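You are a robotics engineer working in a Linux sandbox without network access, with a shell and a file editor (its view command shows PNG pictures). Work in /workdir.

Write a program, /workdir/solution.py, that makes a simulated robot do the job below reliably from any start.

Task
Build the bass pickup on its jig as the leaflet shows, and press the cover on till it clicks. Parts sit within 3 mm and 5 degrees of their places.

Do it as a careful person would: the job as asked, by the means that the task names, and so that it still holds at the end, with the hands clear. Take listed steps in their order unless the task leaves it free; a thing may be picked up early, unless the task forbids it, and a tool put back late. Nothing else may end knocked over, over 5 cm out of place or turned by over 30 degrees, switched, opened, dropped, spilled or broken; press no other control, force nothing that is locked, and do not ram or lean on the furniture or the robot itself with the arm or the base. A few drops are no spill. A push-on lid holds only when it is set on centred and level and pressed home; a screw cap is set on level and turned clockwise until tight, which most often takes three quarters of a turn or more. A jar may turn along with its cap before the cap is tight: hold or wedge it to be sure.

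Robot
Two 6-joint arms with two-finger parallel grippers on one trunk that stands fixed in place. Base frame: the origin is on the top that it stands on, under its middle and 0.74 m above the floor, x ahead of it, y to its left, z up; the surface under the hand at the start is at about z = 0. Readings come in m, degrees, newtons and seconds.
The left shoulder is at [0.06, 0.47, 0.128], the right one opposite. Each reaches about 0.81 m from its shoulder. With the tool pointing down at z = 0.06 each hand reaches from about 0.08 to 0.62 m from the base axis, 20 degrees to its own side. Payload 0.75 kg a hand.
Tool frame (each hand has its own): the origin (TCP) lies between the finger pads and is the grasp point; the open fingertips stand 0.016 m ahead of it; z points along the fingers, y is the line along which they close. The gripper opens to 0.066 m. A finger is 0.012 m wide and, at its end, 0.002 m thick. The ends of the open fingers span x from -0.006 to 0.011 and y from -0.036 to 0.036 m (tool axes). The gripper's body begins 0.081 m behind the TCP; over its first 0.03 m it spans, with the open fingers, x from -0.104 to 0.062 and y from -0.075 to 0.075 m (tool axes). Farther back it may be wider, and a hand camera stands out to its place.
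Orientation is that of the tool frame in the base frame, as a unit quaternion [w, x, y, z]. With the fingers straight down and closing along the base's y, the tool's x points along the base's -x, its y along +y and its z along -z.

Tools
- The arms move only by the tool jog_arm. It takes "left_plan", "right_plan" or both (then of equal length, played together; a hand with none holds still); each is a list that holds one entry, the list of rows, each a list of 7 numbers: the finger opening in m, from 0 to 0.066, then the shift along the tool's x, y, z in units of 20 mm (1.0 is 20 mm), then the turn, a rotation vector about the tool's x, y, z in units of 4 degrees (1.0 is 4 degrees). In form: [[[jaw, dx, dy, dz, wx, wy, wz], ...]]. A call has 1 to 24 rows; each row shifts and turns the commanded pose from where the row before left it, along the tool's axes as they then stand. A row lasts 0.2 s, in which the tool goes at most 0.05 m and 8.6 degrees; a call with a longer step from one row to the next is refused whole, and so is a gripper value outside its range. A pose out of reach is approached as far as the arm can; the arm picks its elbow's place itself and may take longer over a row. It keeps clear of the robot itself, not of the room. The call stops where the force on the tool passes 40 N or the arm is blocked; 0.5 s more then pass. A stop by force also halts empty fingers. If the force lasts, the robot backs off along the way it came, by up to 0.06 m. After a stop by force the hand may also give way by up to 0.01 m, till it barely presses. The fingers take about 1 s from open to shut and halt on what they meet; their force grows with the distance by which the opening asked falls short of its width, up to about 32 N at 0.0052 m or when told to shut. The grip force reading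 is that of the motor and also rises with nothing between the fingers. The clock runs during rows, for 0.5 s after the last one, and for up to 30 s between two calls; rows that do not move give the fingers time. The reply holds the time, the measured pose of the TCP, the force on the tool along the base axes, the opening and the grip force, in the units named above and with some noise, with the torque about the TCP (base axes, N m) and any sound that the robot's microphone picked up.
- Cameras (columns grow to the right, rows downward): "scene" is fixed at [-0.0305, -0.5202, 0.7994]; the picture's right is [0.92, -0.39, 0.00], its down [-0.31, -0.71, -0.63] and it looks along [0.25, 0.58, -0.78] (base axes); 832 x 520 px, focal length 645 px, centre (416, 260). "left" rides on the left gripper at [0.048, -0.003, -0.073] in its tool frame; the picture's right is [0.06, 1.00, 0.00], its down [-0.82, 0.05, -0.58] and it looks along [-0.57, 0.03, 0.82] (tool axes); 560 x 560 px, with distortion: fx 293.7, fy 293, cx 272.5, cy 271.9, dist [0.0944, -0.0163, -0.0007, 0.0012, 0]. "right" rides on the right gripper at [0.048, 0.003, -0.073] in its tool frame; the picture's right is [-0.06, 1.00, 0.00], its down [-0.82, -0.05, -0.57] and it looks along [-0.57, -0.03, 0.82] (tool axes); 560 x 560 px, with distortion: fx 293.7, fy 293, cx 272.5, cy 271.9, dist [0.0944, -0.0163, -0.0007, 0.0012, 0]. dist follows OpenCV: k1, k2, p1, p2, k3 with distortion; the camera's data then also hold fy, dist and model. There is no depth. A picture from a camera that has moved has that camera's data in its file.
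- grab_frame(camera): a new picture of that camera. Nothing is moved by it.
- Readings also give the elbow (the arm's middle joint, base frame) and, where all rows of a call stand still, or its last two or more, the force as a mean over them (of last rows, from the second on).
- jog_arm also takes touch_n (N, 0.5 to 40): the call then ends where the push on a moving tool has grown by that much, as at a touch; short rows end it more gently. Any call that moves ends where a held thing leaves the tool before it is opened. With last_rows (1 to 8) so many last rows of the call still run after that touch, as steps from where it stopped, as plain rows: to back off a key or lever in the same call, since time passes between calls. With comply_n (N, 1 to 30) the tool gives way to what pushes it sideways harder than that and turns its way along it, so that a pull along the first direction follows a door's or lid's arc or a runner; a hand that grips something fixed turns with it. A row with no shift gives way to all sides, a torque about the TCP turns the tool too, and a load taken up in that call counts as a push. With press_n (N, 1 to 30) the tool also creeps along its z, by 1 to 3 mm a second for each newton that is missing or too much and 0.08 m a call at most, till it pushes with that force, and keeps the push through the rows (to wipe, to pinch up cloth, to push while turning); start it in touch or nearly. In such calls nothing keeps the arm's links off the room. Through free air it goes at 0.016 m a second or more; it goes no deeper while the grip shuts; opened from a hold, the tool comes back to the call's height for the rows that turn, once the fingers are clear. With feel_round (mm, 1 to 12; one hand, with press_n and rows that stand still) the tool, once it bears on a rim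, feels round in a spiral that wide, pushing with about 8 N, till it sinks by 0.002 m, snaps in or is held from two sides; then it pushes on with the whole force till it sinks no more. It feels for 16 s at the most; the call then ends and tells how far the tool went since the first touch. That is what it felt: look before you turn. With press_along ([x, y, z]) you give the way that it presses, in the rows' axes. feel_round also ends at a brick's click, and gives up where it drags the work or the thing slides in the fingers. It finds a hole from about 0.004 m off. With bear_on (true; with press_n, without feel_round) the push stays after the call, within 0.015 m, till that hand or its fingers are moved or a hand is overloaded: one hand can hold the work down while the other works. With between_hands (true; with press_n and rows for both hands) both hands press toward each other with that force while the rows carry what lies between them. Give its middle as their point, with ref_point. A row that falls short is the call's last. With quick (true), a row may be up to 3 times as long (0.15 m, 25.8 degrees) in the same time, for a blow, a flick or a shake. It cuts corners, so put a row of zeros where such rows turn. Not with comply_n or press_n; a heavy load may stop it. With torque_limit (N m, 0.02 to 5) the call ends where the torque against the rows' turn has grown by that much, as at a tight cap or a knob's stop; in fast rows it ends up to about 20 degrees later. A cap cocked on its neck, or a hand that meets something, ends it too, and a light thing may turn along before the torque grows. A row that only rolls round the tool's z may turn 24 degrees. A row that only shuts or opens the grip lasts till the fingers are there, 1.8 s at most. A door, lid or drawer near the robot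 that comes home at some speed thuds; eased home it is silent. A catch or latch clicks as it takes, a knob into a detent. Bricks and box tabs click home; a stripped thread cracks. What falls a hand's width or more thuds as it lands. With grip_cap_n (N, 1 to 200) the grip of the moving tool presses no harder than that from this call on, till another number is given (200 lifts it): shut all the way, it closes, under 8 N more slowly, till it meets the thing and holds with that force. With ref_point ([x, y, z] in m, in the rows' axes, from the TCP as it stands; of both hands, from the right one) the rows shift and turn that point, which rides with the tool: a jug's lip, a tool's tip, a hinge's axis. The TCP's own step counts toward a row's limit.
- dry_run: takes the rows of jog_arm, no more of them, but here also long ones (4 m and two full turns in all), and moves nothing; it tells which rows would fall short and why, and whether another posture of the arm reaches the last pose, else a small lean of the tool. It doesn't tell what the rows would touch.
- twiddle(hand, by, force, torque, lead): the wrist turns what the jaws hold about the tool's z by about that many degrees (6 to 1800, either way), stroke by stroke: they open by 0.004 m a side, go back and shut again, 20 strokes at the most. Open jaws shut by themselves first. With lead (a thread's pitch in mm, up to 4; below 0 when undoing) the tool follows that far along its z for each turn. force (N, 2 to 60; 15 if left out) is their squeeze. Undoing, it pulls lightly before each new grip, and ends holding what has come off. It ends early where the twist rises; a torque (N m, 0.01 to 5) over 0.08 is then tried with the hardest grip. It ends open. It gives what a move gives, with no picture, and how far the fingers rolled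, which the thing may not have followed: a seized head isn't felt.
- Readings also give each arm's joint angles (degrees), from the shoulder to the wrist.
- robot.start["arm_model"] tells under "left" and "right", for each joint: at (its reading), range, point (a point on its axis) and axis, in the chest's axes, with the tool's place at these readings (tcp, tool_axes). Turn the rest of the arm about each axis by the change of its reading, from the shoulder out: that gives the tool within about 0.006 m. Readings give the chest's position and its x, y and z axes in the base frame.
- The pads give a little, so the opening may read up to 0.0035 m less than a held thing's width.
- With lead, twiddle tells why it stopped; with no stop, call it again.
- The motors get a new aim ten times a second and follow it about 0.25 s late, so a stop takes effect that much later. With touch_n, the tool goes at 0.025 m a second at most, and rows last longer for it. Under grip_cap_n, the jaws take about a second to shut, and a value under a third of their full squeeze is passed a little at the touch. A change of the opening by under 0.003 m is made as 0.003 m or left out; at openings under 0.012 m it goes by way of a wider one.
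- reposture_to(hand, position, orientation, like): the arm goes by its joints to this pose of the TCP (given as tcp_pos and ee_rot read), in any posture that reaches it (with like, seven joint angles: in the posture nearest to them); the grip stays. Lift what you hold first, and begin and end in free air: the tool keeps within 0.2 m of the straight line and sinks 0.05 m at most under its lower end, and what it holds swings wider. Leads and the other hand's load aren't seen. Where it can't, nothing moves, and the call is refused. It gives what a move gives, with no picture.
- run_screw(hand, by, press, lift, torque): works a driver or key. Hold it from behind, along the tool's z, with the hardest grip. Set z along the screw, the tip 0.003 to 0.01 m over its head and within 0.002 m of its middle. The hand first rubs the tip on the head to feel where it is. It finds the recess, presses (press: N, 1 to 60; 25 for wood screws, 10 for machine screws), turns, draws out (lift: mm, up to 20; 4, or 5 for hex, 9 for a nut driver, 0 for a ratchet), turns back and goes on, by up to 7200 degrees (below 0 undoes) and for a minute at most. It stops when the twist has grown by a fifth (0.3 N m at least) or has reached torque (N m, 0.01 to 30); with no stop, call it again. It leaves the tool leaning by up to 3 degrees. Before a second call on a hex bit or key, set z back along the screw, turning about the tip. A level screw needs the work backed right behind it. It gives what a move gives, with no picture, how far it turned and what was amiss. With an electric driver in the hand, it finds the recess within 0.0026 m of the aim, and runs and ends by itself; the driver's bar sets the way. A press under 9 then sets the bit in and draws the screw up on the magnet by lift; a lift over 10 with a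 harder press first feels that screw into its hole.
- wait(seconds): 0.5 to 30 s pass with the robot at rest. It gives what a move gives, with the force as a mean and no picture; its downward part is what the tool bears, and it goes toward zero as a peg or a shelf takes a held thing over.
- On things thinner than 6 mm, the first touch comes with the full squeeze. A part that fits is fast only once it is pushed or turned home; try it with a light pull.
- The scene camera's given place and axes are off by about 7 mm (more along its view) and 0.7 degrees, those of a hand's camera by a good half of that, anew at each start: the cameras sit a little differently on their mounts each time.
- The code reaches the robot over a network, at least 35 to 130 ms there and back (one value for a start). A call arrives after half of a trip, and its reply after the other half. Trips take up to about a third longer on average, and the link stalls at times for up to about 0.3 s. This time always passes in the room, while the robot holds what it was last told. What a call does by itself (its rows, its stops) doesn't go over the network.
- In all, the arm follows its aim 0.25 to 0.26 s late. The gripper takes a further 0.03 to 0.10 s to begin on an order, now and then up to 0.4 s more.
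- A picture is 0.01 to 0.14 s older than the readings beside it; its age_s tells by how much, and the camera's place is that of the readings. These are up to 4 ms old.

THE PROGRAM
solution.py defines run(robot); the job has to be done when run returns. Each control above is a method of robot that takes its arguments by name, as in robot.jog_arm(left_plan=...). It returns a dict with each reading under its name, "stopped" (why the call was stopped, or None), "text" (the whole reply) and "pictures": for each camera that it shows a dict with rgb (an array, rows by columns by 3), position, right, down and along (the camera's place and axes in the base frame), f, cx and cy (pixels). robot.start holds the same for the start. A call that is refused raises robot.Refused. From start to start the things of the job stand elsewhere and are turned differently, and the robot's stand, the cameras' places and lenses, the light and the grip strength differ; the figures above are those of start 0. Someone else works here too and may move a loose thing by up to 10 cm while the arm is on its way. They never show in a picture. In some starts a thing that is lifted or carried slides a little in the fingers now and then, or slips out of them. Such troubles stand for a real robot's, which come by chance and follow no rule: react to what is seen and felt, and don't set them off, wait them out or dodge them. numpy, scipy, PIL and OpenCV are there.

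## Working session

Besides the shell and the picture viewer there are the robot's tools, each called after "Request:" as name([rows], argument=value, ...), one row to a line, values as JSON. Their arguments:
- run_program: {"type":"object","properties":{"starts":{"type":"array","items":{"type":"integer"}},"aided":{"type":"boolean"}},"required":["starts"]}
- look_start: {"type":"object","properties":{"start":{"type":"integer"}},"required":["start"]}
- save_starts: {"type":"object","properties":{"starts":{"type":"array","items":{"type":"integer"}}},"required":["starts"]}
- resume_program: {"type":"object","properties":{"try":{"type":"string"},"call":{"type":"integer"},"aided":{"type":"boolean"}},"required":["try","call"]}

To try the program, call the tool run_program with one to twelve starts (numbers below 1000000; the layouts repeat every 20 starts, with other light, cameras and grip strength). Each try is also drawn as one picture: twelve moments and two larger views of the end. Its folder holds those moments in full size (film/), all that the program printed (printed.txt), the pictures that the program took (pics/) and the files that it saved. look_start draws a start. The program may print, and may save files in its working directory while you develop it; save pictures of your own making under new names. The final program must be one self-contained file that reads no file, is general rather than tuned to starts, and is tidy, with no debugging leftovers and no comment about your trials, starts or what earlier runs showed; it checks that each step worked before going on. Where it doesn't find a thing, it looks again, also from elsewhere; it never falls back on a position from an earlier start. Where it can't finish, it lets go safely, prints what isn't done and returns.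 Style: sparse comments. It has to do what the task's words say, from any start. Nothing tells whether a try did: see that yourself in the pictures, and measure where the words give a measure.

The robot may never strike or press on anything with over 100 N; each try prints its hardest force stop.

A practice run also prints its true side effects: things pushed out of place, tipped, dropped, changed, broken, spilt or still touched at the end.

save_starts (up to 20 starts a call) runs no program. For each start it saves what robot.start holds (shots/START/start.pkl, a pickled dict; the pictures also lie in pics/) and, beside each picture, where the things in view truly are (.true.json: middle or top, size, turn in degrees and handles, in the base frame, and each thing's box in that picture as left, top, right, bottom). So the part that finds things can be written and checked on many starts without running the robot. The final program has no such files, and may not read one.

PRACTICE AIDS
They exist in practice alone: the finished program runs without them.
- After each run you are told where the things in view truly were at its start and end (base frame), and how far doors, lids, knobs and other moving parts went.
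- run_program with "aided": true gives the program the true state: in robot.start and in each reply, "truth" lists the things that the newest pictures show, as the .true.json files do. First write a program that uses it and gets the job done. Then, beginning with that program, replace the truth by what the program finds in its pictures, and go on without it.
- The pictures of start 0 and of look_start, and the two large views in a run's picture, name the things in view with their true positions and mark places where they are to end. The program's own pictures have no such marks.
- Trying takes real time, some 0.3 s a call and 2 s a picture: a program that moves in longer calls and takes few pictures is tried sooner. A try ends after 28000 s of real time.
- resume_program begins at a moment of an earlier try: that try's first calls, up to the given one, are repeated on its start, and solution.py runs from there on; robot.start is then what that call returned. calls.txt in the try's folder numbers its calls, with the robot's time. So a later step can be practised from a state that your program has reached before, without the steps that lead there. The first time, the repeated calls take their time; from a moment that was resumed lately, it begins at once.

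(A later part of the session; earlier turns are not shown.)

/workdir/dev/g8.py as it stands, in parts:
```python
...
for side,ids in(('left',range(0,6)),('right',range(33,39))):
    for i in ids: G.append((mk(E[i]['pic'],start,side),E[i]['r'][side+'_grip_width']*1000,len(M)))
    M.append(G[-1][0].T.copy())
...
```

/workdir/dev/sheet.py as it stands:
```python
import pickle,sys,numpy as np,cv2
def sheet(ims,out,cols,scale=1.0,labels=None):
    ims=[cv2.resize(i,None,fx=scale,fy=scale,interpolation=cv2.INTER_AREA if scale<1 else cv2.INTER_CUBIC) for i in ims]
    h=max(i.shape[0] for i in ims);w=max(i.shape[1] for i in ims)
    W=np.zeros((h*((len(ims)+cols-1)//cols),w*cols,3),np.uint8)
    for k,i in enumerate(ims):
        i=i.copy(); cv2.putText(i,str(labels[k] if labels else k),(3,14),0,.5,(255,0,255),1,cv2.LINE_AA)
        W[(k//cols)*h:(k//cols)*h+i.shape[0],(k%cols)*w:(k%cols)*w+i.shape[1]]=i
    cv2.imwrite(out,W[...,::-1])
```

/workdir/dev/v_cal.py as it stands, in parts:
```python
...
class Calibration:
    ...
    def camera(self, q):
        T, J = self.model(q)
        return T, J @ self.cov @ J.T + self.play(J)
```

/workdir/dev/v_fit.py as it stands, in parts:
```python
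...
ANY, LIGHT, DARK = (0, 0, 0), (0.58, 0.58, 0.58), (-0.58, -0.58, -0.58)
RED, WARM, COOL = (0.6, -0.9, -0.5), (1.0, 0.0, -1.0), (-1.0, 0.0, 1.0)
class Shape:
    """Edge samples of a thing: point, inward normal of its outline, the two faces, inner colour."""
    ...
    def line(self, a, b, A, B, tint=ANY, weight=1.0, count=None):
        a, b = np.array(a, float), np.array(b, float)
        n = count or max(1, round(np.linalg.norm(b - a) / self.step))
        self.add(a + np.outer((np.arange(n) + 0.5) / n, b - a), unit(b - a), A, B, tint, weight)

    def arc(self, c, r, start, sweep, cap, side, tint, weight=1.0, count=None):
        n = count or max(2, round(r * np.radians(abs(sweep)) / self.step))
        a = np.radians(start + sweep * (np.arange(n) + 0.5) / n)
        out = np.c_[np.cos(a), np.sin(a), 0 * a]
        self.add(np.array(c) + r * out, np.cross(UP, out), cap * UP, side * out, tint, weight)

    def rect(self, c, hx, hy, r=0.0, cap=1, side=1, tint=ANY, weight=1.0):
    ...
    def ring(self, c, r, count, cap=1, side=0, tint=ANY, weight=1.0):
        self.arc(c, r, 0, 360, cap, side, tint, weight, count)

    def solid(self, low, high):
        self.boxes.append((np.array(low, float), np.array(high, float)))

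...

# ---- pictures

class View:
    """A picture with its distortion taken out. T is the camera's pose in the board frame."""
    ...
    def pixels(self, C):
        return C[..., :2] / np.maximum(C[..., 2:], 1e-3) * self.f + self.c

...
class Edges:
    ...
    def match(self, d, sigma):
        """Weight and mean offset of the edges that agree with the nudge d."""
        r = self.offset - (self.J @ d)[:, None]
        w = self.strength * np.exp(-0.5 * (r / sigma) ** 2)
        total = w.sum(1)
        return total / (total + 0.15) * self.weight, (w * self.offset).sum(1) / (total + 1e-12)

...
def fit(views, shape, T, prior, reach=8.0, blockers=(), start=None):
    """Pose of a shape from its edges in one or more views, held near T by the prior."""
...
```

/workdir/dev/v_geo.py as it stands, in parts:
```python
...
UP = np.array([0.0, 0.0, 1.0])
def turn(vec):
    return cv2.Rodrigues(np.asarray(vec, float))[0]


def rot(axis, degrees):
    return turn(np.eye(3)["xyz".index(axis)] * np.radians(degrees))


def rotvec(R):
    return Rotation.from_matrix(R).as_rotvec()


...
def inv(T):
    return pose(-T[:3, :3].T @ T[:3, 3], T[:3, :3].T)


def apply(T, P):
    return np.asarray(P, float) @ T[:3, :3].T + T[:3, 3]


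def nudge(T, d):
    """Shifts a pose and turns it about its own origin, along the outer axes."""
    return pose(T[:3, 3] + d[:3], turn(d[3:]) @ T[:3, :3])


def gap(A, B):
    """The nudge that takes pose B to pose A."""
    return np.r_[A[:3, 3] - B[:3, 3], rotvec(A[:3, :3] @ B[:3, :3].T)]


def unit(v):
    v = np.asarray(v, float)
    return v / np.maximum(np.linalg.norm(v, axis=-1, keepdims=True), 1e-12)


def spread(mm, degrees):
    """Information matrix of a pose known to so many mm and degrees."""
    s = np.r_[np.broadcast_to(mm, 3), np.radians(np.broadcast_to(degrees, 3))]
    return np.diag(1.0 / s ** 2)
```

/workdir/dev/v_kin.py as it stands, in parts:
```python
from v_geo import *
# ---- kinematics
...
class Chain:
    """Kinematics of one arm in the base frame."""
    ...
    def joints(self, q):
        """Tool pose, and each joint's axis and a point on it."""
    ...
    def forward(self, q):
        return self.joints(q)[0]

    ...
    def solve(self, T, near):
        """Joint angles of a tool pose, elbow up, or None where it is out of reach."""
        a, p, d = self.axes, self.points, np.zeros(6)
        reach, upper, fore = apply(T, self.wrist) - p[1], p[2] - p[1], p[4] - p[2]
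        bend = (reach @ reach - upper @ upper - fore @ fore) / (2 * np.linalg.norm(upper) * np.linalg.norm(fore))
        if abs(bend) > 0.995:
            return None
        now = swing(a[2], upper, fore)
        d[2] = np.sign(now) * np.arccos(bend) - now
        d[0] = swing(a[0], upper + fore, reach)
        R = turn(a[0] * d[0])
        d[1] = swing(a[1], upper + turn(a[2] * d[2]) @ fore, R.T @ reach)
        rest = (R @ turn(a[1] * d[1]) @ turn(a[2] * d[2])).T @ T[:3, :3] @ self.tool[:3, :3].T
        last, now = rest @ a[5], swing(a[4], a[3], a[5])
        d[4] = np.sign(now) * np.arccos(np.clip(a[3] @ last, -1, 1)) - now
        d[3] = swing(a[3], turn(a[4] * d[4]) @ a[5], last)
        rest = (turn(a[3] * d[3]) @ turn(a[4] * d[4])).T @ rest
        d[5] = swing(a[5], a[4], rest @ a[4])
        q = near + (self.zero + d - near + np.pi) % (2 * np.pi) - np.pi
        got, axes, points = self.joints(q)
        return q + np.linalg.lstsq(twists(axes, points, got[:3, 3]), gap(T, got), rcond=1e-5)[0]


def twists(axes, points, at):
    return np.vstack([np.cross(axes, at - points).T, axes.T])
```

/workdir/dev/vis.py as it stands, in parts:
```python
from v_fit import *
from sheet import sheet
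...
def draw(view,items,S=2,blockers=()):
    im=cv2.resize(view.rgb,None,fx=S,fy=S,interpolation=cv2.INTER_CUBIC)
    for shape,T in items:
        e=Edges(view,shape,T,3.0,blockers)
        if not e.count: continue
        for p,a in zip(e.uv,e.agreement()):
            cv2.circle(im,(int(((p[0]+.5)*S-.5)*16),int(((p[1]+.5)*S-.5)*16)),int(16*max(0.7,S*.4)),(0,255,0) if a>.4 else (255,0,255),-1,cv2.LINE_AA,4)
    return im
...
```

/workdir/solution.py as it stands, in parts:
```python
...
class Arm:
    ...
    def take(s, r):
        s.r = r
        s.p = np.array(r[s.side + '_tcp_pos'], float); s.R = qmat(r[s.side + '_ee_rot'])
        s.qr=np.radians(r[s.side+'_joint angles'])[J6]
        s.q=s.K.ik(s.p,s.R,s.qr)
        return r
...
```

```bash
cd /workdir/dev
cp v_geo.py s_geo.py; sed 's/from v_geo/from s_geo/' v_fit.py > s_fit.py; sed 's/from v_geo/from s_geo/' v_kin.py > s_kin.py
sed -i 's/from v_fit/from s_fit/' vis.py
cat > s_shapes.py <<'E'
from s_fit import *
# ---- the things of the job, in mm: each has its length along y and its foot at z = 0

BOARD_TOP, JIG_TOP, REST_TOP = 13.0, 30.5, 20.5
FLOOR, LEDGE, PIN_TOP = 1.9, 6.5, 12.8
ROWS, HOLES = (11.5, -11.5), (-28.5, -9.5, 9.5, 28.5)


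def board_shape():
    s = Shape(5.0)
    s.rect((25.2, 0, BOARD_TOP), 115, 280, tint=WARM)
    s.rect((25.2, 0, BOARD_TOP), 110.55, 275.85, side=0, tint=COOL)
    s.solid((-89.8, -280, 0), (140.2, 280, BOARD_TOP))
    s.step = 3.0
    s.rect((0, 0, JIG_TOP), 45, 75)
    s.rect((-37.86, 0, JIG_TOP), 4.63, 71.4, side=0, tint=RED)
    s.solid((-45, -75, BOARD_TOP), (45, 75, JIG_TOP))
    s.step = 4.0
    s.rect((-25, -189.6, REST_TOP), 38.25, 71.3, 5.4)
    s.solid((-62, -259, BOARD_TOP), (12, -120, REST_TOP))
    for x in (-47.1, -2.9):
        for k in (-1.5, -0.5, 0.5, 1.5):
            s.ring((x, -189.6 + 36.07 * k, REST_TOP), 5.2, 10, tint=DARK)
    return s


def pins_shape():
    s = Shape()
    for y in (-51.3, 51.3):
        s.ring((0, y, JIG_TOP + 7.5), 1.85, 10)
        s.rods.append((np.array([0, y, JIG_TOP + 0.5]), 1.85, 6.0, 5))
    return s


def plate_shape():
    s = Shape(1.5)
    s.solid((-22.5, -43.5, 0), (22.5, 43.5, FLOOR))
    s.solid((-6, -55, 0), (6, 55, FLOOR))
    for i in (-1, 1):
        s.rect((0, i * 39.5, LEDGE), 22.55, 4.05)
        s.solid((-22.5, i * 39.5 - 4, 0), (22.5, i * 39.5 + 4, LEDGE))
        s.solid((i * 21.6 - 0.9, -36, 0), (i * 21.6 + 0.9, 36, LEDGE))
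        for x, z, face in ((22.55, LEDGE, UP), (20.7, LEDGE, UP), (22.55, 0, (i, 0, 0))):
            s.line((i * x, -35.5, z), (i * x, 35.5, z), face, face, count=24)
        s.ring((0, i * 51.3, FLOOR), 2.3, 12)
        s.line((-1.6, i * 56.2, FLOOR), (1.6, i * 56.2, FLOOR), UP, UP, count=4)
        for j in (-1, 1):
            s.line((j * 6, i * 43.5, FLOOR), (j * 6, i * 51.8, FLOOR), UP, UP, count=6)
            s.arc((j * 1.6, i * 51.8, FLOOR), 4.4, np.degrees(np.arctan2(i, j)) - 45, 90, 1, 0, ANY, count=4)
            s.rods.append((np.array([j * 11.55, i * 38.1, LEDGE + 0.5]), 1.2, 4.8, 4))
            s.ring((j * 11.55, i * 38.1, PIN_TOP - 0.6), 1.2, 8)
    return s


def magnet_shape():
    s = Shape(1.5)
    s.rect((0, 0, 4.7), 5.5, 34.2)
    s.solid((-5.5, -34.2, 0), (5.5, 34.2, 4.7))
    return s


def coil_shape():
    s = Shape(1.5)
    s.rect((0, 0, 12.3), 10.95, 42, 7.6, tint=LIGHT)
    s.solid((-10, -36, 0), (10, 36, 12.3))
    s.solid((-6, -41, 0), (6, 41, 12.3))
    for y in HOLES:
        s.ring((0, y, 12.3), 5.0, 20, tint=DARK)
    for y in (-38, 38):
        s.ring((0, y, 12.3), 1.52, 10, tint=DARK)
    return s


def pole_shape():
    s = Shape()
    s.ring((0, 0, 20), 3.9, 20)
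    s.rods.append((np.array([0, 0, 2.0]), 4.72, 16.0, 10))
    s.solid((-3.3, -3.3, 0), (3.3, 3.3, 20))
    return s


def cover_shape():
    s = Shape(2.0)
    s.rect((0, 0, 19.2), 25.5, 46.5, 4.5)
    s.rect((0, 0, 0), 25.5, 46.5, 4.5, cap=-1, tint=DARK)
    s.solid((-24.5, -45.5, 0), (24.5, 45.5, 19.2))
    for x in ROWS:
        for y in HOLES:
            s.ring((x, y, 19.2), 5.6, 16)
    return s


BOARD, JIG_PINS, PLATE, MAGNET = board_shape(), pins_shape(), plate_shape(), magnet_shape()
COIL, POLE, COVER = coil_shape(), pole_shape(), cover_shape()

# ---- the fingers, in the tool frame

TIP = np.array([3.8, 0.0, 16.0])
FINGER = np.array([(8.72, 0, 16), (-1.13, 0, 16), (-28.7, 7.7, -60), (-28.7, 60, -60), (19.9, 26.5, -40), (8.72, 2, 16)])
KNUCKLE = np.array([(25, 8, -41), (25, 70, -41), (-28.7, 90, -60), (-28.7, 9, -60)])


def finger(points, side, opening):
    return (points + [0, opening / 2 - 0.07, 0]) * [1, side, 1]


def fingers_shape(opening):
    s = Shape()
    for side in (-1, 1):
        P = finger(FINGER, side, opening)
        for i, j, begin, end, count in ((0, 1, 0.15, 0.85, 10), (1, 2, 0.03, 0.85, 25), (4, 5, 0.27, 0.96, 20)):
            a, b = (P[i] + (P[j] - P[i]) * t for t in (begin, end)[::side])
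            s.line(a, b, -UP, -UP, DARK, count=count)
    return s
E
cat > s_cal.py <<'E'
from s_kin import *


class Calibration:
    """Where a hand truly is on the board for given joint readings, learnt from its pictures.

    The unknowns are the base's shift, and each joint's zero and give under load.
    """

    def __init__(self, chain, shift):
        self.chain, self.seen = chain, []
        self.first = np.r_[shift, np.zeros(12)]
        sigma = np.r_[30, 30, 2, np.radians([4, 2, 2, 2.5, 2.5, 3, 0.01, 2, 3, 5, 5, 0.01])]
        self.prior = np.diag(1 / sigma ** 2)
        self.x, self.cov = self.first.copy(), np.diag(sigma ** 2)

    def model(self, q):
        """The tool's pose and how it moves with each unknown."""
        x, load = self.x, self.chain.load(q)
        T, axes, points = self.chain.joints(q + x[3:9] + x[9:] * load)
        J = twists(axes, points, T[:3, 3])
        return pose(T[:3, 3] + x[:3], T[:3, :3]), np.hstack([np.eye(6)[:, :3], J, J * load])

    def readings(self, T, near):
        """The joint readings that put the tool at T."""
        true = self.chain.solve(pose(T[:3, 3] - self.x[:3], T[:3, :3]), near)
        if true is None:
            return None
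        return true - self.x[3:9] - self.x[9:] * self.chain.load(true - self.x[3:9])

    def learn(self, q, T, info):
        self.seen = self.seen[:20] + self.seen[20:][-25:] + [(q, T, np.linalg.inv(info + spread(300, 60)))]
        for _ in range(2 if len(self.seen) < 6 else 1):
            H, b = self.prior.copy(), self.prior @ (self.first - self.x)
            for q, T, cov in self.seen:
                guess, J = self.model(q)
                W, r = np.linalg.inv(cov + self.play(J)), gap(T, guess)
                W = W / max(1.0, r @ W @ r / 12)
                H += J.T @ W @ J
                b += J.T @ W @ r
            self.x += np.linalg.solve(H, b)
        self.cov = np.linalg.inv(H)

    def play(self, J):
        return J[:, 3:9] @ J[:, 3:9].T * np.radians(0.06) ** 2 + np.linalg.inv(spread(0.2, 0.08))

    def predict(self, q):
        T, J = self.model(q)
        return T, J @ self.cov @ J.T + self.play(J)
E
cat > s_arm.py <<'E'
from s_cal import *
from s_shapes import *
from dbg import *  #DBG
# ---- arms

WAIST_LIMIT = np.radians(76.3)
SAG = np.radians([0, 1.5, 1.85, 0, 0, 0])
FRICTION = np.radians([0.35, 0.8, 0.75, 0.25, 0.25, 0.25])


class Trouble(Exception):
    """A step that went wrong and may be tried again."""


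def lever(p):
    """Takes a nudge about the point p to the same motion about the origin."""
    A = np.eye(6)
    A[:3, 3:] = np.cross(p, np.eye(3)).T
    return A


class Arm:
    """One arm with its camera. Poses are those of the tool in the board frame."""

    def __init__(self, robot, side):
        self.robot, self.side, self.chain = robot, side, Chain(robot.start, side)
        self.mount = inv(self.chain.tool) @ View(robot.start["pictures"][side]).read
        self.cal, self.offset = Calibration(self.chain, np.zeros(3)), np.zeros(6)
        self.read(robot.start)
        self.jaw, self.command, self.synced = self.width, self.q + SAG * self.chain.load(self.q), False

    def read(self, reply):
        w, x, y, z = reply[self.side + "_ee_rot"]
        T = pose(np.array(reply[self.side + "_tcp_pos"]) * 1000.0, Rotation.from_quat([x, y, z, w]).as_matrix())
        rough = np.radians(reply[self.side + "_joint angles"])[self.chain.moving]
        exact = self.chain.solve(T, rough)
        self.q = rough if exact is None or np.abs(exact - rough).max() > 0.02 else exact
        self.width, self.reply = reply[self.side + "_grip_width"] * 1000.0, reply

    @property
    def pose(self):
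        return nudge(self.cal.model(self.q)[0], self.offset)

    def joints_for(self, T):
        return self.cal.readings(nudge(T, -self.offset), self.chain.zero * [1, 1, 1, 0, 1, 0])

    def sync(self):
        """Makes the commanded pose known again."""
        T = self.chain.forward(self.command)
        x, y, z, w = Rotation.from_matrix(T[:3, :3]).as_quat().tolist()
        like = np.zeros(7)
        like[self.chain.moving] = np.degrees(self.command)
        self.read(self.robot.reposture_to(hand=self.side, position=(T[:3, 3] / 1000).tolist(),
                                          orientation=[w, x, y, z], like=like.tolist()))
        self.synced = True
        note_move(self, "sync")  #DBG

    def send(self, commands, **options):
        """Plays joint commands, one a row. Tells whether all of them ran."""
        rows, last = [], self.chain.forward(self.command)
        for q in commands:
            T = self.chain.forward(np.r_[min(q[0], WAIST_LIMIT), q[1:]])
            step = inv(last) @ T
            rows.append([self.jaw / 1000, *(step[:3, 3] / 20).tolist(), *(np.degrees(rotvec(step[:3, :3])) / 4).tolist()])
            last = T
        for k in range(0, len(rows), 24):
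            reply = self.robot.jog_arm(**{self.side + "_plan": [rows[k:k + 24]]}, **options)
            self.read(reply)
            q = commands[min(k + 23, len(rows) - 1)]
            self.command = np.r_[min(q[0], WAIST_LIMIT), q[1:]]
            note_move(self, options)  #DBG
            if reply["stopped"] or any("out of reach" in key for key in reply):
                log("STOP", self.side, reply["stopped"], [v for k, v in reply.items() if "out of reach" in k])  #DBG
                self.command, self.synced = self.q + SAG * self.chain.load(self.q), False
                return False
        return True

    def glide(self, corners, mm=35.0, degrees=7.0, rest=1, **options):
        """Plays a path of joint commands in rows no longer than given."""
        commands, last = [], self.command
        for q in corners:
            d = gap(self.chain.forward(q), self.chain.forward(last))
            n = int(max(np.linalg.norm(d[:3]) / mm, np.degrees(np.linalg.norm(d[3:])) / degrees, np.degrees(np.abs(q - last).max()) / degrees)) + 1
            commands += [last + (q - last) * (k + 1) / n for k in range(n)]
            last = q
        return self.send(commands + [last] * rest, **options)

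    def command_for(self, q, coming_from):
        """The command that makes the joints come to rest at q against gravity and friction."""
        return q + SAG * self.chain.load(q) + FRICTION * np.clip((q - coming_from) / np.radians(0.1), -1, 1)

    def route(self, start, end):
        """Joint readings along a way on which the wrist goes straight."""
        a, b = (apply(self.chain.forward(q), self.chain.wrist) for q in (start, end))
        n = int(max(np.linalg.norm(b - a) / 30, np.degrees(np.abs(end - start).max()) / 6.5)) + 1
        way = []
        for t in np.arange(1, n + 1) / n:
            q = start + (end - start) * t
            R = self.chain.forward(q)[:3, :3]
            straight = self.chain.solve(pose(a + (b - a) * t - R @ self.chain.wrist, R), q)
            way.append(q if straight is None else straight)
        return way

    def move(self, *poses, mm=35.0, rest=1, jaw=None):
        self.jaw = self.jaw if jaw is None else jaw
        commands, last = [], self.q
        for T in poses:
            goal = self.joints_for(T)
            if goal is None:
                raise Trouble("a pose is out of reach")
            for q in self.route(last, goal):
                commands.append(self.command_for(q, last))
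                last = q
        if not self.glide(commands, mm, rest=rest):
            raise Trouble("the %s arm was stopped" % self.side)

    def steer(self, T, gain=1.0, rest=0):
        """One small correction toward T."""
        q = self.joints_for(T)
        error = q - self.q
        pushed = np.where(np.abs(error) > np.radians(0.04), np.sign(error), 0)
        edge = self.command_for(q, self.q)
        onward = self.command + gain * error
        best = np.where(pushed * (edge - onward) > 0, onward + 0.7 * (edge - onward), onward)
        return self.glide([np.where(pushed != 0, best, self.command)], 6.0, rest=rest)

    def settle(self, T, side=0.8, height=1.0, tries=6):
        for _ in range(tries):
            d = apply(T, TIP) - apply(self.pose, TIP)
            log("   settle", d, np.degrees(gap(T, self.pose)[3:]))  #DBG
            if np.hypot(d[0], d[1]) < side and abs(d[2]) < height:
                return True
            self.steer(T)
        return False

    def grip(self, opening, **options):
        self.jaw = opening
        self.send([self.command] * 2, **options)

    def picture(self):
        view = View(self.robot.grab_frame(camera=self.side)["pictures"][self.side])
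        note_picture(self, view)  #DBG
        return view

    def find_fingers(self, view):
        """Learns how the camera sits on its mount."""
        view.T, shape, best = self.mount, fingers_shape(self.width), None
        ray = unit(TIP - self.mount[:3, 3])
        for depth in (0, -5, 5, -10, 10):
            found = fit(view, shape, pose(), spread(4, 0.3), 22, start=pose(ray * depth))
            best = found if best is None or found.score > best.score else best
        log(self.side, "fingers", best.score, gap(inv(best.T) @ self.mount, self.mount) * DEG)  #DBG
        if best.score > 0.7:
            self.mount = inv(best.T) @ self.mount
        return best.score > 0.7

    def mask_fingers(self, view):
        hidden = np.zeros_like(view.free)
        for side in (-1, 1):
            for points in (FINGER, KNUCKLE):
                uv = view.pixels(apply(inv(self.mount), finger(points, side, self.width)))
                cv2.fillPoly(hidden, [np.round(np.clip(uv, -5000, 5000)).astype(np.int32)], 255)
        view.free[cv2.dilate(hidden, np.ones((7, 7), np.uint8)) > 0] = 0

    def locate(self, view, blockers=(), tries=1):
        """Finds where the picture was taken from by the board's edges, and learns from it."""
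        tool, cov = self.cal.predict(self.q)
        view.T, A = tool @ self.mount, lever(tool[:3, 3])
        cov = A @ cov @ A.T
        doubt = np.sqrt(np.trace(cov[3:, 3:])) * view.f
        rng, best = np.random.default_rng(0), None
        for k in range(tries):
            start = nudge(pose(), np.linalg.cholesky(cov) @ rng.normal(size=6) * (0.7 if k else 0))
            found = fit(view, BOARD, pose(), np.linalg.inv(cov), np.clip(3 * doubt, 5, 25), blockers, start)
            best = found if best is None or found.score * found.count > best.score * best.count else best
        good = best.score > 0.5 and best.count > 40
        if good:
            view.T = inv(best.T) @ view.T
            self.cal.learn(self.q, inv(best.T) @ tool, A.T @ best.info @ A)
        self.offset = gap(view.T @ inv(self.mount), self.cal.model(self.q)[0])
        log("  look", self.side, view.name, round(best.score, 2), best.count, gap(view.T @ inv(self.mount), tool) * DEG)  #DBG
        note_pose(view)  #DBG
        return good

    def look(self, blockers=(), tries=1):
        view = self.picture()
        self.mask_fingers(view)
        view.located = self.locate(view, blockers, tries)
        return view
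E
cat > dbg.py <<'E'
import numpy as np, cv2, pickle
np.set_printoptions(suppress=True, linewidth=200, precision=2)
DEG = np.array([1, 1, 1, 57.3, 57.3, 57.3])
DB = dict(moves=[], views=[], text=[], t=0.0)
def log(*a):
    s = "%6.1f " % DB["t"] + " ".join("%.2f" % x if isinstance(x, (float, np.floating)) else str(x) for x in a)
    DB["text"].append(s)
    if DB.get("echo"): print(s)
    else:
        with open("dbg.txt", "a") as f: f.write(s + "\n")
def note_move(arm, tag):
    r = arm.reply; DB["t"] = r.get("time", 0)
    DB["moves"].append(dict(side=arm.side, t=DB["t"], q=arm.q.copy(), cmd=arm.command.copy(), synced=arm.synced, tag=tag, width=arm.width, jaw=arm.jaw, force=r.get(arm.side + "_force"), mean=r.get(arm.side + "_mean force")))
    extra = [k for k in r if not k.startswith(("left", "right", "chest")) and k not in ("stopped", "time", "text", "pictures", "truth")]
    if extra: log("   reply:", [(k, r[k]) for k in extra])
def note_picture(arm, view):
    view.name = "v%d" % len(DB["views"])
    DB["views"].append(dict(side=arm.side, q=arm.q.copy(), width=arm.width, f=view.f, c=view.c, t=DB["t"], mount=arm.mount.copy(), T=None, items=[], jpg=cv2.imencode(".jpg", view.rgb, [1, 97, cv2.IMWRITE_JPEG_SAMPLING_FACTOR, cv2.IMWRITE_JPEG_SAMPLING_FACTOR_444])[1]))
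    view.note = DB["views"][-1]
def note_pose(view):
    view.note["T"] = view.T.copy(); view.note["free"] = cv2.imencode(".png", view.free)[1]
def note_item(view, name, T):
    if hasattr(view, "note"): view.note["items"].append((name, T.copy()))
def dump():
    pickle.dump(DB, open("db.pkl", "wb"))
E
cat > build.py <<'E'
import sys,re
final='--final' in sys.argv
files=[a for a in sys.argv[1:] if not a.startswith('--')]
head=[];body=[]
for f in ['s_geo.py']+([] if final else ['dbg.py'])+['s_fit.py','s_shapes.py','s_kin.py','s_cal.py','s_arm.py']+files:
    part=[]
    for l in open('/workdir/dev/'+f).read().split('\n'):
        if re.match(r'from (s_\w+|dbg) import',l): continue
        if final and l.rstrip().endswith('#DBG'): continue
        part.append(l)
    body.append('\n'.join(part).strip('\n'))
open('/workdir/solution.py','w').write('\n\n\n'.join(body)+'\n')
E
cat > rv.py <<'E'
"""view loader for db.pkl"""
from s_arm import *
import s_shapes as SH, glob, sys
from sheet import sheet
from vis import draw, rectify
def rundir(n): return sorted(glob.glob('/workdir/runs/%03d_*'%n))[0]
def loaddb(n): return pickle.load(open(rundir(n)+'/db.pkl','rb'))
def view(d,i):
    n=d['views'][i]; v=View(dict(rgb=cv2.imdecode(n['jpg'],1),f=n['f'],cx=n['c'][0],cy=n['c'][1],right=[1,0,0],down=[0,1,0],along=[0,0,1],position=[0,0,0]))
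    if n['T'] is not None: v.T=n['T']; v.free=cv2.imdecode(n['free'],0)
    v.n=n; v.name='v%d'%i; v.mount=n['mount']; return v
def show(d,ids,cols=3,S=1,crop=None,over=True,out='/workdir/dev/a.png'):
    ims=[]
    for i in ids:
        v=view(d,i); im=draw(v,[(getattr(SH,k),T) for k,T in v.n['items']] if over else [],S)
        if crop: im=im[int(crop[2]*S):int(crop[3]*S),int(crop[0]*S):int(crop[1]*S)]
        ims.append(im)
    sheet(ims,out,cols,labels=list(ids))
if __name__=='__main__':
    a=sys.argv; o=dict(x.split('=') for x in a[2:] if '=' in x)
    show(loaddb(int(a[1])),[int(x) for x in a[2:] if '=' not in x],int(o.get('c',3)),float(o.get('s',1)),eval(o.get('crop','None')),int(o.get('o',1)))
E
cat > x_base.py <<'E'
DOWN = np.diag([-1.0, 1.0, -1.0])
def tool_at(p, yaw, lean=(0, 0)):
    R = turn(np.radians([-lean[1], lean[0], 0])) @ rot("z", yaw) @ DOWN
    return pose(np.array(p, float) - R @ TIP, R)
def setup(robot, jig):
    arms = [Arm(robot, s) for s in ("left", "right")]
    for a, s in zip(arms, (1, -1)):
        a.cal = Calibration(a.chain, np.array([-jig[0], -jig[1], 0.]))
        v = View(robot.start["pictures"][a.side]); a.find_fingers(v)
        a.sync(); a.move(tool_at((0, s * 300, 170), 0))
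    return arms
def warm(a, s):
    for k, (p, yaw) in enumerate((((0, s * 20, 150), -90 * s), ((0, s * 120, 130), -90 * s), ((-40, s * 40, 130), 0), ((20, s * 130, 110), -45 * s))):
        a.move(tool_at(p, yaw)); a.look(tries=25 if k == 0 else 5)
def run(robot):
    try: main(robot)
    finally: dump()
E
cat > x1.py <<'E'
def pick(a, name, T, yaw, ztip, jaw, lift=25):
    shape = globals()[name]
    a.move(tool_at(T[:3, 3] + [0, 0, 45], yaw), jaw=66)
    v = a.look(); f = fit(v, shape, T, spread([3, 3, .3], [.3, .3, 3]), 10); T = f.T; note_item(v, name, T); log(name, f.score, gap(T, pose()) * DEG)
    if name != 'POLE': yaw = yaw + (np.degrees(np.arctan2(T[1, 1], T[0, 1])) - yaw + 90) % 180 - 90
    G = tool_at(T[:3, 3] + [0, 0, ztip], yaw)
    a.move(nudge(G, np.r_[0, 0, 14, 0, 0, 0]), jaw=jaw); a.settle(nudge(G, np.r_[0, 0, 14, 0, 0, 0]))
    a.move(G, mm=6); a.settle(G)
    v = a.look(); f = fit(v, shape, T, spread([1, 1, .3], [.3, .3, 1]), 5); T = f.T; note_item(v, name, T)
    log('before', f.score, gap(inv(a.pose) @ T, pose(TIP, inv(G)[:3, :3] @ T[:3, :3])) * DEG)
    a.grip(0); log('width', a.width, a.reply[a.side + '_grip_force'])
    H = inv(a.pose) @ T
    a.move(nudge(G, np.r_[0, 0, lift, 0, 0, 0]), mm=8); log('width', a.width)
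    v = a.look([(shape, a.pose @ H)]); f = fit(v, shape, a.pose @ H, spread(2, 4), 8); note_item(v, name, f.T)
    log('held', f.score, gap(inv(a.pose) @ f.T, H) * DEG)
    return inv(a.pose) @ f.T
def main(robot):
    L, R = setup(robot, (251, 5))
    warm(L, 1)
    for name, T, yaw, z, jaw in (('PLATE', pose((-45, 206, 20.5)), -90, 2.0, 62), ('MAGNET', pose((31, 206, 20.5)), -90, 1.0, 25), ('POLE', pose((17, 116, 13)), -90, 12, 25), ('COIL', pose((127, 67, 13), rot('z', 166.5)), -103.5, 9, 40)):
        H = pick(L, name, T, yaw, z, jaw)
        G = nudge(T @ inv(H), np.r_[0, 0, .5, 0, 0, 0]) if name != 'POLE' else tool_at(T[:3, 3] + [0, 0, z], yaw)
        L.move(G, mm=5); L.grip(jaw); L.move(nudge(G, np.r_[0, 0, 50, 0, 0, 0]))
E
python build.py x_base.py x1.py; python -c "import runpy; runpy.run_path('/workdir/solution.py')"
```

```text
(no output)
```

Request:
run_program(starts=[0])

```text
start 0: the program ran to its end; ended at 116 s after 95 calls; force stops 1, the hardest at 48 N; side effects: none; picture: runs/010_start0/film.png
truly, at the start (base frame, m): pickup baseplate middle [0.206, 0.21, 0.027], turned -90.0 degrees; bar magnet middle [0.281, 0.21, 0.023], turned -90.0 degrees; pickup coil middle [0.376, -0.058, 0.019], turned 179.0 degrees; pickup coil middle [0.378, 0.072, 0.019], turned 77.0 degrees; pole piece middle [0.122, -0.152, 0.01], turned -111.0 degrees; pole piece middle [0.163, -0.157, 0.023], turned 128.0 degrees; pole piece middle [0.268, 0.121, 0.023], turned -24.0 degrees; pole piece middle [0.151, -0.263, 0.01], turned 145.0 degrees; pole piece middle [0.141, 0.128, 0.01], turned -85.0 degrees; pole piece middle [0.137, -0.205, 0.01], turned -171.0 degrees; pole piece middle [0.277, -0.137, 0.023], turned 17.0 degrees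; pole piece middle [0.144, -0.237, 0.01], turned 33.0 degrees; pickup cover middle [0.345, -0.233, 0.023], turned -2.0 degrees; pickup jig middle [0.251, 0.005, 0.026], turned -90.0 degrees; pickup work board middle [0.276, 0.005, 0.011], turned -90.0 degrees; bass pickup leaflet middle [0.537, 0.02, 0.133], turned -89.0 degrees
truly, at the end (base frame, m): pickup baseplate middle [0.203, 0.216, 0.027], turned -90.0 degrees; bar magnet middle [0.275, 0.216, 0.023], turned -90.0 degrees; pickup coil middle [0.376, -0.058, 0.019], turned 179.0 degrees; pickup coil middle [0.381, 0.072, 0.019], turned 77.0 degrees; pole piece middle [0.122, -0.152, 0.01], turned -111.0 degrees; pole piece middle [0.163, -0.157, 0.023], turned 128.0 degrees; pole piece middle [0.269, 0.122, 0.023], turned -24.0 degrees; pole piece middle [0.151, -0.263, 0.01], turned 145.0 degrees; pole piece middle [0.141, 0.128, 0.01], turned -85.0 degrees; pole piece middle [0.137, -0.205, 0.01], turned -171.0 degrees; pole piece middle [0.277, -0.137, 0.023], turned 17.0 degrees; pole piece middle [0.144, -0.237, 0.01], turned 33.0 degrees; pickup cover middle [0.345, -0.233, 0.023], turned -2.0 degrees; pickup work board middle [0.276, 0.005, 0.011], turned -90.0 degrees; pickup jig middle [0.251, 0.005, 0.026], turned -90.0 degrees; bass pickup leaflet middle [0.537, 0.02, 0.133], turned -89.0 degrees
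```

```bash
cd /workdir; ls runs/010_start0; cut -c1-220 runs/010_start0/dbg.txt
```

```text
calls.txt
db.pkl
dbg.txt
film
film.png
pics
printed.txt
solution.py
   0.0 left fingers 0.98 [-4.64 -2.32  3.51  0.04 -0.08 -0.16]
   3.8 right fingers 0.97 [-0.47 -1.55  1.78 -0.05  0.06  0.5 ]
  12.2   look left v0 0.81 741 [-2.48 -6.47  0.27 -0.7  -1.56 -2.2 ]
  15.6   look left v1 0.78 814 [-1.75  1.15  0.27 -0.15  0.04  0.01]
  19.9   look left v2 0.69 437 [-1.1  -0.3  -0.96 -0.41 -0.34 -0.19]
  22.8   look left v3 0.68 285 [ 0.54  0.94  0.12 -0.05  0.    0.13]
  25.3   look left v4 0.81 660 [-0.63 -0.1  -0.86  0.04 -0.08  0.08]
  25.3 PLATE 0.81 [-45.15 206.48  21.22   0.32   0.07   0.07]
  26.6    settle [  5.35 -10.92  13.06] [-2.09 -1.22 -0.01]
  28.0    settle [ 1.98 -4.02  7.36] [-1.21 -0.96 -0.03]
  29.0    settle [ 0.17 -0.93  0.13] [-0.48 -0.21 -0.2 ]
  29.9    settle [ 2.02 -3.64  0.92] [-0.15 -0.05 -0.11]
  31.0    settle [ 3.27 -5.93  7.04] [-1.36 -0.64  0.14]
  32.2    settle [0.54 0.3  3.04] [-0.65 -0.54  0.37]
  34.9    settle [ 4.32 -8.84  8.  ] [-1.92 -0.93 -0.3 ]
  36.1    settle [ 3.28 -4.53  7.7 ] [-0.88 -0.68  0.03]
  37.0    settle [-0.38 -0.45  1.39] [-0.48 -0.25  0.34]
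  38.0    settle [ 1.09 -3.89  2.56] [-0.3   0.06 -0.38]
  39.0    settle [ 2.88 -5.78  6.7 ] [-1.44 -0.76 -0.14]
  40.0    settle [ 2.46 -1.87  5.41] [-0.72 -0.67  0.1 ]
  40.9   look left v5 0.77 524 [ 0.11 -0.97 -1.34 -0.11 -0.02  0.06]
  40.9 before 0.80 [ 0.25 -0.79  2.62  0.02  0.13 -0.02]
  42.4 width 44.00 31.80
  43.8 width 44.00
  43.8   look left v6 0.83 508 [-0.12 -0.41 -0.87 -0.08  0.03  0.09]
  43.8 held 0.78 [-0.26  0.91  0.34 -0.02 -0.09 -0.19]
  50.2   look left v7 0.73 622 [ 1.5   1.27  0.16 -0.04  0.16  0.02]
  50.2 MAGNET 0.81 [ 30.94 206.17  20.47   0.     0.    -0.36]
  51.5    settle [  6.92 -10.81  17.97] [-2.34 -1.93  0.05]
  52.9    settle [ 3.89 -3.82  7.99] [-1.27 -1.17 -0.38]
  53.9    settle [-0.01  0.66  0.47] [0.1  0.08 0.25]
  56.3    settle [ 4.33 -5.26  7.34] [-1.11 -0.88 -0.01]
  57.4    settle [ 4.67 -5.28  7.15] [-1.11 -1.04 -0.1 ]
  58.4    settle [ 0.33 -0.5   3.47] [-0.46 -0.22  0.14]
  59.4    settle [ 2.3  -3.4   3.99] [-0.71 -0.47 -0.02]
  60.3    settle [ 2.2  -2.04  1.4 ] [-0.06 -0.45 -0.35]
  61.3    settle [ 2.   -3.08  6.43] [-0.87 -0.8  -0.01]
  62.3   look left v8 0.81 77 [ 0.93  0.71 -0.27 -0.01  0.    0.22]
  62.3 before 0.79 [-0.59  0.09 -3.9  -0.17 -0.74 -0.19]
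  63.8 width 9.80 32.10
  65.1 width 9.80
  65.1   look left v9 0.83 109 [ 1.05  0.31  0.03 -0.04 -0.01  0.09]
  65.1 held 0.93 [ 1.26  0.2  -1.65 -0.49  1.36  0.23]
  68.8    reply: [('stops so far', '1, the hardest at 48 N'), ('stopped in row 1 (left hand)', 'the force on the tool passed its limit at 48 N (the readings are from after the stop); the commanded pose is now the measure
  68.8 STOP left stopped in row 1 (left hand): the force on the tool passed its limit at 48 N (the readings are from after the stop); the commanded pose is now the measured one []
  70.0    reply: [('stops so far', '1, the hardest at 48 N')]
  71.6    reply: [('stops so far', '1, the hardest at 48 N')]
  71.6   look left v10 0.74 692 [ 0.79  0.36  0.22  0.08  0.17 -0.02]
  71.6 POLE 0.60 [ 17.86 117.14  12.92  -0.02   0.06   0.  ]
  72.7    reply: [('stops so far', '1, the hardest at 48 N')]
  72.7    settle [-1.35 -5.2   8.3 ] [-1.17 -0.3  -0.36]
  73.9    reply: [('stops so far', '1, the hardest at 48 N')]
  73.9    settle [ 0.98 -1.13  6.1 ] [-0.67 -0.45  0.04]
  74.8    reply: [('stops so far', '1, the hardest at 48 N')]
  74.8    settle [-0.29  1.36 -1.83] [0.14 0.07 0.02]
  75.8    reply: [('stops so far', '1, the hardest at 48 N')]
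  75.8    settle [-0.1   0.99 -0.42] [0.23 0.14 0.03]
  76.8    reply: [('stops so far', '1, the hardest at 48 N')]
  76.8    settle [ 0.98 -1.04  0.12] [-0.1  -0.18  0.03]
  77.7    reply: [('stops so far', '1, the hardest at 48 N')]
  77.7    settle [-0.98 -1.31  3.62] [-0.43  0.13 -0.12]
  78.7    reply: [('stops so far', '1, the hardest at 48 N')]
  80.7    reply: [('stops so far', '1, the hardest at 48 N')]
  80.7    settle [-0.12 -2.55  6.76] [-0.93 -0.4   0.08]
  81.6    reply: [('stops so far', '1, the hardest at 48 N')]
  81.6    settle [ 0.15 -3.36  6.24] [-1.01 -0.32  0.08]
  82.8    reply: [('stops so far', '1, the hardest at 48 N')]
  82.8    settle [-1.09  1.96 -1.77] [ 0.21  0.11 -0.1 ]
  83.8    reply: [('stops so far', '1, the hardest at 48 N')]
  83.8    settle [ 0.11  2.98 -1.28] [ 0.55  0.27 -0.25]
  84.9    reply: [('stops so far', '1, the hardest at 48 N')]
  84.9    settle [ 0.82 -2.43  2.36] [-0.76  0.09  0.24]
  86.1    reply: [('stops so far', '1, the hardest at 48 N')]
  86.1    settle [-2.33 -1.52  1.89] [-0.21 -0.14 -0.09]
  87.1    reply: [('stops so far', '1, the hardest at 48 N')]
  87.1   look left v11 0.71 259 [ 0.64  0.24 -0.14 -0.03 -0.06 -0.09]
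  87.1 before 0.66 [-0.77 -2.82  9.98  0.16  0.3   0.58]
  88.4    reply: [('stops so far', '1, the hardest at 48 N')]
  88.4 width 8.00 32.20
  90.0    reply: [('stops so far', '1, the hardest at 48 N')]
  90.0 width 8.00
  90.0   look left v12 0.65 188 [ 0.12  0.65  0.26  0.07  0.11 -0.08]
  90.0 held 0.99 [-0.09  1.42 -0.18  1.3  -0.16 -0.01]
  92.8    reply: [('stops so far', '1, the hardest at 48 N')]
  94.0    reply: [('stops so far', '1, the hardest at 48 N')]
  95.3    reply: [('stops so far', '1, the hardest at 48 N')]
  97.3    reply: [('stops so far', '1, the hardest at 48 N')]
  97.3   look left v13 0.72 494 [-0.02 -0.41 -0.68 -0.2   0.06 -0.03]
  97.3 COIL 0.98 [127.55  67.71  12.91   0.05   0.26 166.51]
  98.4    reply: [('stops so far', '1, the hardest at 48 N')]
  98.4    settle [-1.35 -0.2  -0.48] [-0.13 -0.14 -0.25]
  99.2    reply: [('stops so far', '1, the hardest at 48 N')]
  99.2    settle [-0.71 -0.11  0.45] [-0.15 -0.3  -0.16]
 101.0    reply: [('stops so far', '1, the hardest at 48 N')]
 101.0    settle [ 0.25 -3.47  8.82] [-1.4  -0.61 -0.19]
 102.0    reply: [('stops so far', '1, the hardest at 48 N')]
 102.0    settle [ 0.11 -3.2   8.82] [-1.16 -0.55  0.06]
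 102.9    reply: [('stops so far', '1, the hardest at 48 N')]
 102.9    settle [0.53 0.98 4.47] [ 0.03 -0.18 -0.19]
 103.9    reply: [('stops so far', '1, the hardest at 48 N')]
 103.9    settle [ 0.49 -0.21 -1.39] [-0.29 -0.14 -0.12]
 104.7    reply: [('stops so far', '1, the hardest at 48 N')]
 104.7    settle [ 0.05  0.59 -1.4 ] [ 0.05 -0.01 -0.11]
 105.5    reply: [('stops so far', '1, the hardest at 48 N')]
 105.5    settle [-1.68  0.22 -2.15] [0.08 0.31 0.37]
 106.8    reply: [('stops so far', '1, the hardest at 48 N')]
 106.8   look left v14 0.64 256 [-0.03 -0.52 -0.03 -0.17  0.06 -0.04]
 106.8 before 0.96 [-1.76  1.12  3.79 -0.5  -0.48  0.08]
 108.3    reply: [('stops so far', '1, the hardest at 48 N')]
 108.3 width 20.50 31.90
 110.3    reply: [('stops so far', '1, the hardest at 48 N')]
 110.3 width 20.50
 110.3   look left v15 0.54 213 [ 0.02 -0.13 -0.65  0.05  0.22 -0.03]
 110.3 held 0.94 [-0.16 -1.48 -0.18  0.61 -0.19 -0.22]
 113.4    reply: [('stops so far', '1, the hardest at 48 N')]
 114.6    reply: [('stops so far', '1, the hardest at 48 N')]
 116.0    reply: [('stops so far', '1, the hardest at 48 N')]
```

```bash
cd /workdir/dev; sed -i 's/"pictures", "truth")/"pictures", "truth", "stops so far")/' dbg.py; python - <<'E'
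from rv import *
d=loaddb(10); st=pickle.load(open('../shots/0/start.pkl','rb')); K=Chain(st,'left')
last=None
for m in d['moves']:
    if m['side']!='left': continue
    if last is not None and m['t']<72: print('%.1f'%m['t'],'dcmd',np.degrees(m['cmd']-last['cmd'])[:5],'dq',np.degrees(m['q']-last['q'])[:3],'cmd-q',np.degrees(m['cmd']-m['q']),'ld',K.load(m['q'])[1:3],'Fz',m['force'][2])
    last=m
E
```

```text
3.8 dcmd [-11.77 -35.7   48.42   0.04 -14.8 ] dq [-11.84 -34.69  47.81] cmd-q [-0.01 -1.37  0.41 -0.03 -0.29 -0.01] ld [0.29 0.35] Fz 2.0
12.2 dcmd [ 27.41  47.86 -55.14  -0.13   8.52] dq [ 27.27  46.95 -53.72] cmd-q [ 0.13 -0.47 -1.01 -0.    0.25 -0.63] ld [0.71 0.36] Fz -1.8
15.6 dcmd [ -7.36 -19.67  32.15   1.51 -12.09] dq [ -7.   -18.71  31.5 ] cmd-q [-0.23 -1.42 -0.36  0.13  0.15 -0.2 ] ld [0.54 0.34] Fz 0.3
19.9 dcmd [  9.36  12.33 -16.78  -0.29   5.21] dq [  8.77  11.36 -16.09] cmd-q [ 0.36 -0.45 -1.06  0.06  0.17  0.37] ld [0.65 0.35] Fz -1.1
22.8 dcmd [-13.31 -10.23  17.72   0.17  -7.61] dq [-12.71  -9.03  16.9 ] cmd-q [-0.23 -1.65 -0.23  0.04  0.18 -0.25] ld [0.56 0.33] Fz 0.0
25.3 dcmd [  4.13 -14.15  27.43  -0.17 -13.87] dq [  3.57 -15.14  27.92] cmd-q [ 0.33 -0.65 -0.72 -0.02  0.2  -0.15] ld [0.38 0.3 ] Fz -0.1
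26.6 dcmd [-1.05  4.56  2.66  0.42 -5.69] dq [-0.54  3.71  2.37] cmd-q [-0.18  0.19 -0.42  0.25  0.25 -0.09] ld [0.39 0.28] Fz 1.9
28.0 dcmd [ 0.54 -1.48 -1.71  0.    0.5 ] dq [-0.05 -0.06 -1.35] cmd-q [ 0.41 -1.23 -0.77 -0.01  0.23  0.49] ld [0.4  0.28] Fz -1.6
29.0 dcmd [ 0.22 -1.15 -0.35 -0.43  0.  ] dq [ 0.19 -0.94 -0.56] cmd-q [ 0.43 -1.43 -0.56 -0.11 -0.28  0.27] ld [0.4  0.29] Fz -2.4
29.9 dcmd [ 0.   -0.2   1.5   0.26 -0.53] dq [ 0.03 -0.68  1.03] cmd-q [ 0.4  -0.95 -0.09  0.13 -0.1  -0.23] ld [0.39 0.29] Fz -1.4
31.0 dcmd [ 0.    2.13 -0.91  0.    0.42] dq [0.06 1.19 0.01] cmd-q [ 0.33 -0.02 -1.    0.25  0.19 -0.27] ld [0.4  0.28] Fz 0.6
32.2 dcmd [-0.48 -0.84 -0.83  0.16  0.04] dq [-0.05  0.19 -1.21] cmd-q [-0.1  -1.04 -0.62  0.08 -0.12  0.2 ] ld [0.4  0.29] Fz -0.8
33.1 dcmd [ 0.   -0.9   1.72 -0.4  -0.4 ] dq [-0.04 -0.67  1.07] cmd-q [-0.06 -1.27  0.03 -0.12  0.07  0.45] ld [0.4  0.29] Fz -1.3
34.9 dcmd [ 0.12  4.21  1.68  0.23 -2.95] dq [-0.01  2.36  1.43] cmd-q [ 0.07  0.58  0.28  0.27 -0.56 -0.14] ld [0.4  0.27] Fz 19.4
36.1 dcmd [ 0.   -1.37 -1.34  0.19 -0.31] dq [ 0.03 -0.01 -0.11] cmd-q [ 0.04 -0.78 -0.95  0.08  0.04 -0.07] ld [0.4  0.27] Fz -1.3
37.0 dcmd [ 0.   -0.82 -0.87 -0.42  0.75] dq [-0.09 -0.33 -1.15] cmd-q [ 0.13 -1.27 -0.68 -0.12 -0.15  0.55] ld [0.41 0.28] Fz -2.3
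38.0 dcmd [ 0.2  -0.49  1.64  0.   -0.4 ] dq [ 0.03 -0.63  1.1 ] cmd-q [ 0.29 -1.12 -0.14  0.11  0.23  0.06] ld [0.4  0.28] Fz -1.7
39.0 dcmd [ 0.05  1.91 -0.89  0.36  0.46] dq [ 0.02  1.02 -0.25] cmd-q [ 0.33 -0.22 -0.78  0.29  0.07 -0.31] ld [0.4  0.27] Fz 0.2
40.0 dcmd [ 0.   -0.87 -0.57  0.08 -0.4 ] dq [ 0.11 -0.02 -0.32] cmd-q [ 0.22 -1.07 -1.03  0.01 -0.   -0.1 ] ld [0.41 0.27] Fz -2.5
40.9 dcmd [-0.41 -0.85 -0.25 -0.46  0.33] dq [-0.05 -1.02 -0.33] cmd-q [-0.13 -0.9  -0.96 -0.09 -0.03  0.09] ld [0.4  0.28] Fz -2.9
42.4 dcmd [0. 0. 0. 0. 0.] dq [-0.02 -0.07  0.01] cmd-q [-0.12 -0.83 -0.97 -0.09 -0.08  0.1 ] ld [0.4  0.28] Fz 0.1
43.8 dcmd [ 0.23 -2.41 -1.24 -0.09  5.52] dq [-0.02 -2.21 -1.23] cmd-q [ 0.14 -1.03 -0.98  0.12  0.17  0.11] ld [0.39 0.29] Fz -3.2
46.3 dcmd [ 0.11  4.51  3.52  0.38 -5.59] dq [0.01 2.06 1.69] cmd-q [ 0.24  1.42  0.84  0.21 -1.14 -0.11] ld [0.4  0.28] Fz 35.6
47.5 dcmd [0. 0. 0. 0. 0.] dq [0.31 1.2  0.61] cmd-q [-0.07  0.22  0.24 -0.45 -0.75  0.17] ld [0.4  0.27] Fz 16.6
48.9 dcmd [-0.49 -7.17 -6.15 -0.49 10.83] dq [-0.22 -6.37 -4.26] cmd-q [-0.35 -0.59 -1.65 -0.15  0.5   0.3 ] ld [0.38 0.31] Fz -2.9
50.2 dcmd [-11.05  10.27  -8.53   0.27  -0.03] dq [-11.89   9.9   -9.11] cmd-q [ 0.49 -0.22 -1.07  0.15  0.03  0.37] ld [0.47 0.3 ] Fz -0.7
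51.5 dcmd [ 1.1   2.97  4.31 -0.25 -6.43] dq [0.98 3.11 3.57] cmd-q [ 0.61 -0.37 -0.34  0.02  0.28  0.49] ld [0.47 0.28] Fz 1.8
52.9 dcmd [ 0.26 -1.88 -1.64  0.25  0.53] dq [ 0.3  -0.81 -1.26] cmd-q [ 0.58 -1.44 -0.72  0.1   0.02  0.11] ld [0.48 0.29] Fz -2.4
53.9 dcmd [ 0.   -1.07 -0.38 -0.27 -0.44] dq [ 0.03 -1.01 -0.35] cmd-q [ 0.54 -1.5  -0.74 -0.1   0.04  0.05] ld [0.47 0.3 ] Fz -2.8
56.3 dcmd [-0.85  4.51  3.05  0.06 -2.71] dq [-0.06  2.16  1.86] cmd-q [-0.25  0.86  0.45  0.04 -0.16  0.18] ld [0.48 0.28] Fz 18.7
57.4 dcmd [ 0.   -1.32 -1.3   0.17  0.36] dq [-0.04  0.01 -0.05] cmd-q [-0.21 -0.46 -0.8   0.05  0.04 -0.08] ld [0.48 0.28] Fz -0.3
58.4 dcmd [ 0.   -0.66 -0.78 -0.26 -0.2 ] dq [ 0.1  -0.05 -0.83] cmd-q [-0.31 -1.07 -0.76  0.05 -0.02 -0.09] ld [0.48 0.29] Fz -1.8
59.4 dcmd [-0.07 -0.61  1.19  0.31  0.22] dq [-0.09 -0.27  0.53] cmd-q [-0.3  -1.4  -0.1   0.32  0.11 -0.15] ld [0.48 0.28] Fz -2.3
60.3 dcmd [ 0.   -0.33 -0.57  0.13  0.  ] dq [-0.13 -0.43 -0.01] cmd-q [-0.18 -1.31 -0.65 -0.05  0.17 -0.18] ld [0.47 0.29] Fz -2.1
61.3 dcmd [ 0.51  2.06 -0.47 -0.51  0.  ] dq [ 0.04  0.99 -0.21] cmd-q [ 0.29 -0.24 -0.91 -0.23  0.12 -0.09] ld [0.48 0.28] Fz 0.1
62.3 dcmd [ 0.14 -0.89 -0.26  0.    0.  ] dq [ 0.32 -0.02 -0.43] cmd-q [ 0.11 -1.12 -0.75  0.09  0.11  0.14] ld [0.48 0.28] Fz -1.7
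63.8 dcmd [0. 0. 0. 0. 0.] dq [ 0.06 -0.01 -0.02] cmd-q [ 0.05 -1.11 -0.73  0.24  0.19 -0.25] ld [0.48 0.28] Fz -0.1
65.1 dcmd [-0.82 -2.57 -1.29  0.6   4.98] dq [-0.41 -2.39 -0.85] cmd-q [-0.36 -1.29 -1.16  0.21  0.48 -0.29] ld [0.47 0.29] Fz -3.6
68.0 dcmd [-0.28  5.05  3.74  0.89 -6.34] dq [-0.62  2.18  1.87] cmd-q [-0.03  1.58  0.71  0.01 -0.96  0.13] ld [0.48 0.28] Fz 32.8
68.8 dcmd [0. 0. 0. 0. 0.] dq [ 0.45 -0.28  0.32] cmd-q [-0.47  1.86  0.38 -0.47 -1.46  0.12] ld [0.47 0.28] Fz -1.2
70.0 dcmd [ 0.13 -6.8  -5.53 -0.58  9.88] dq [-0.19 -4.51 -5.35] cmd-q [-0.15 -0.43  0.2   0.11  0.36 -0.19] ld [0.47 0.32] Fz -2.0
71.6 dcmd [ 10.63  13.19 -14.56  -0.8    3.18] dq [  9.6   11.57 -13.83] cmd-q [ 0.87  1.19 -0.53  0.17  0.71  0.55] ld [0.58 0.32] Fz -1.1
```

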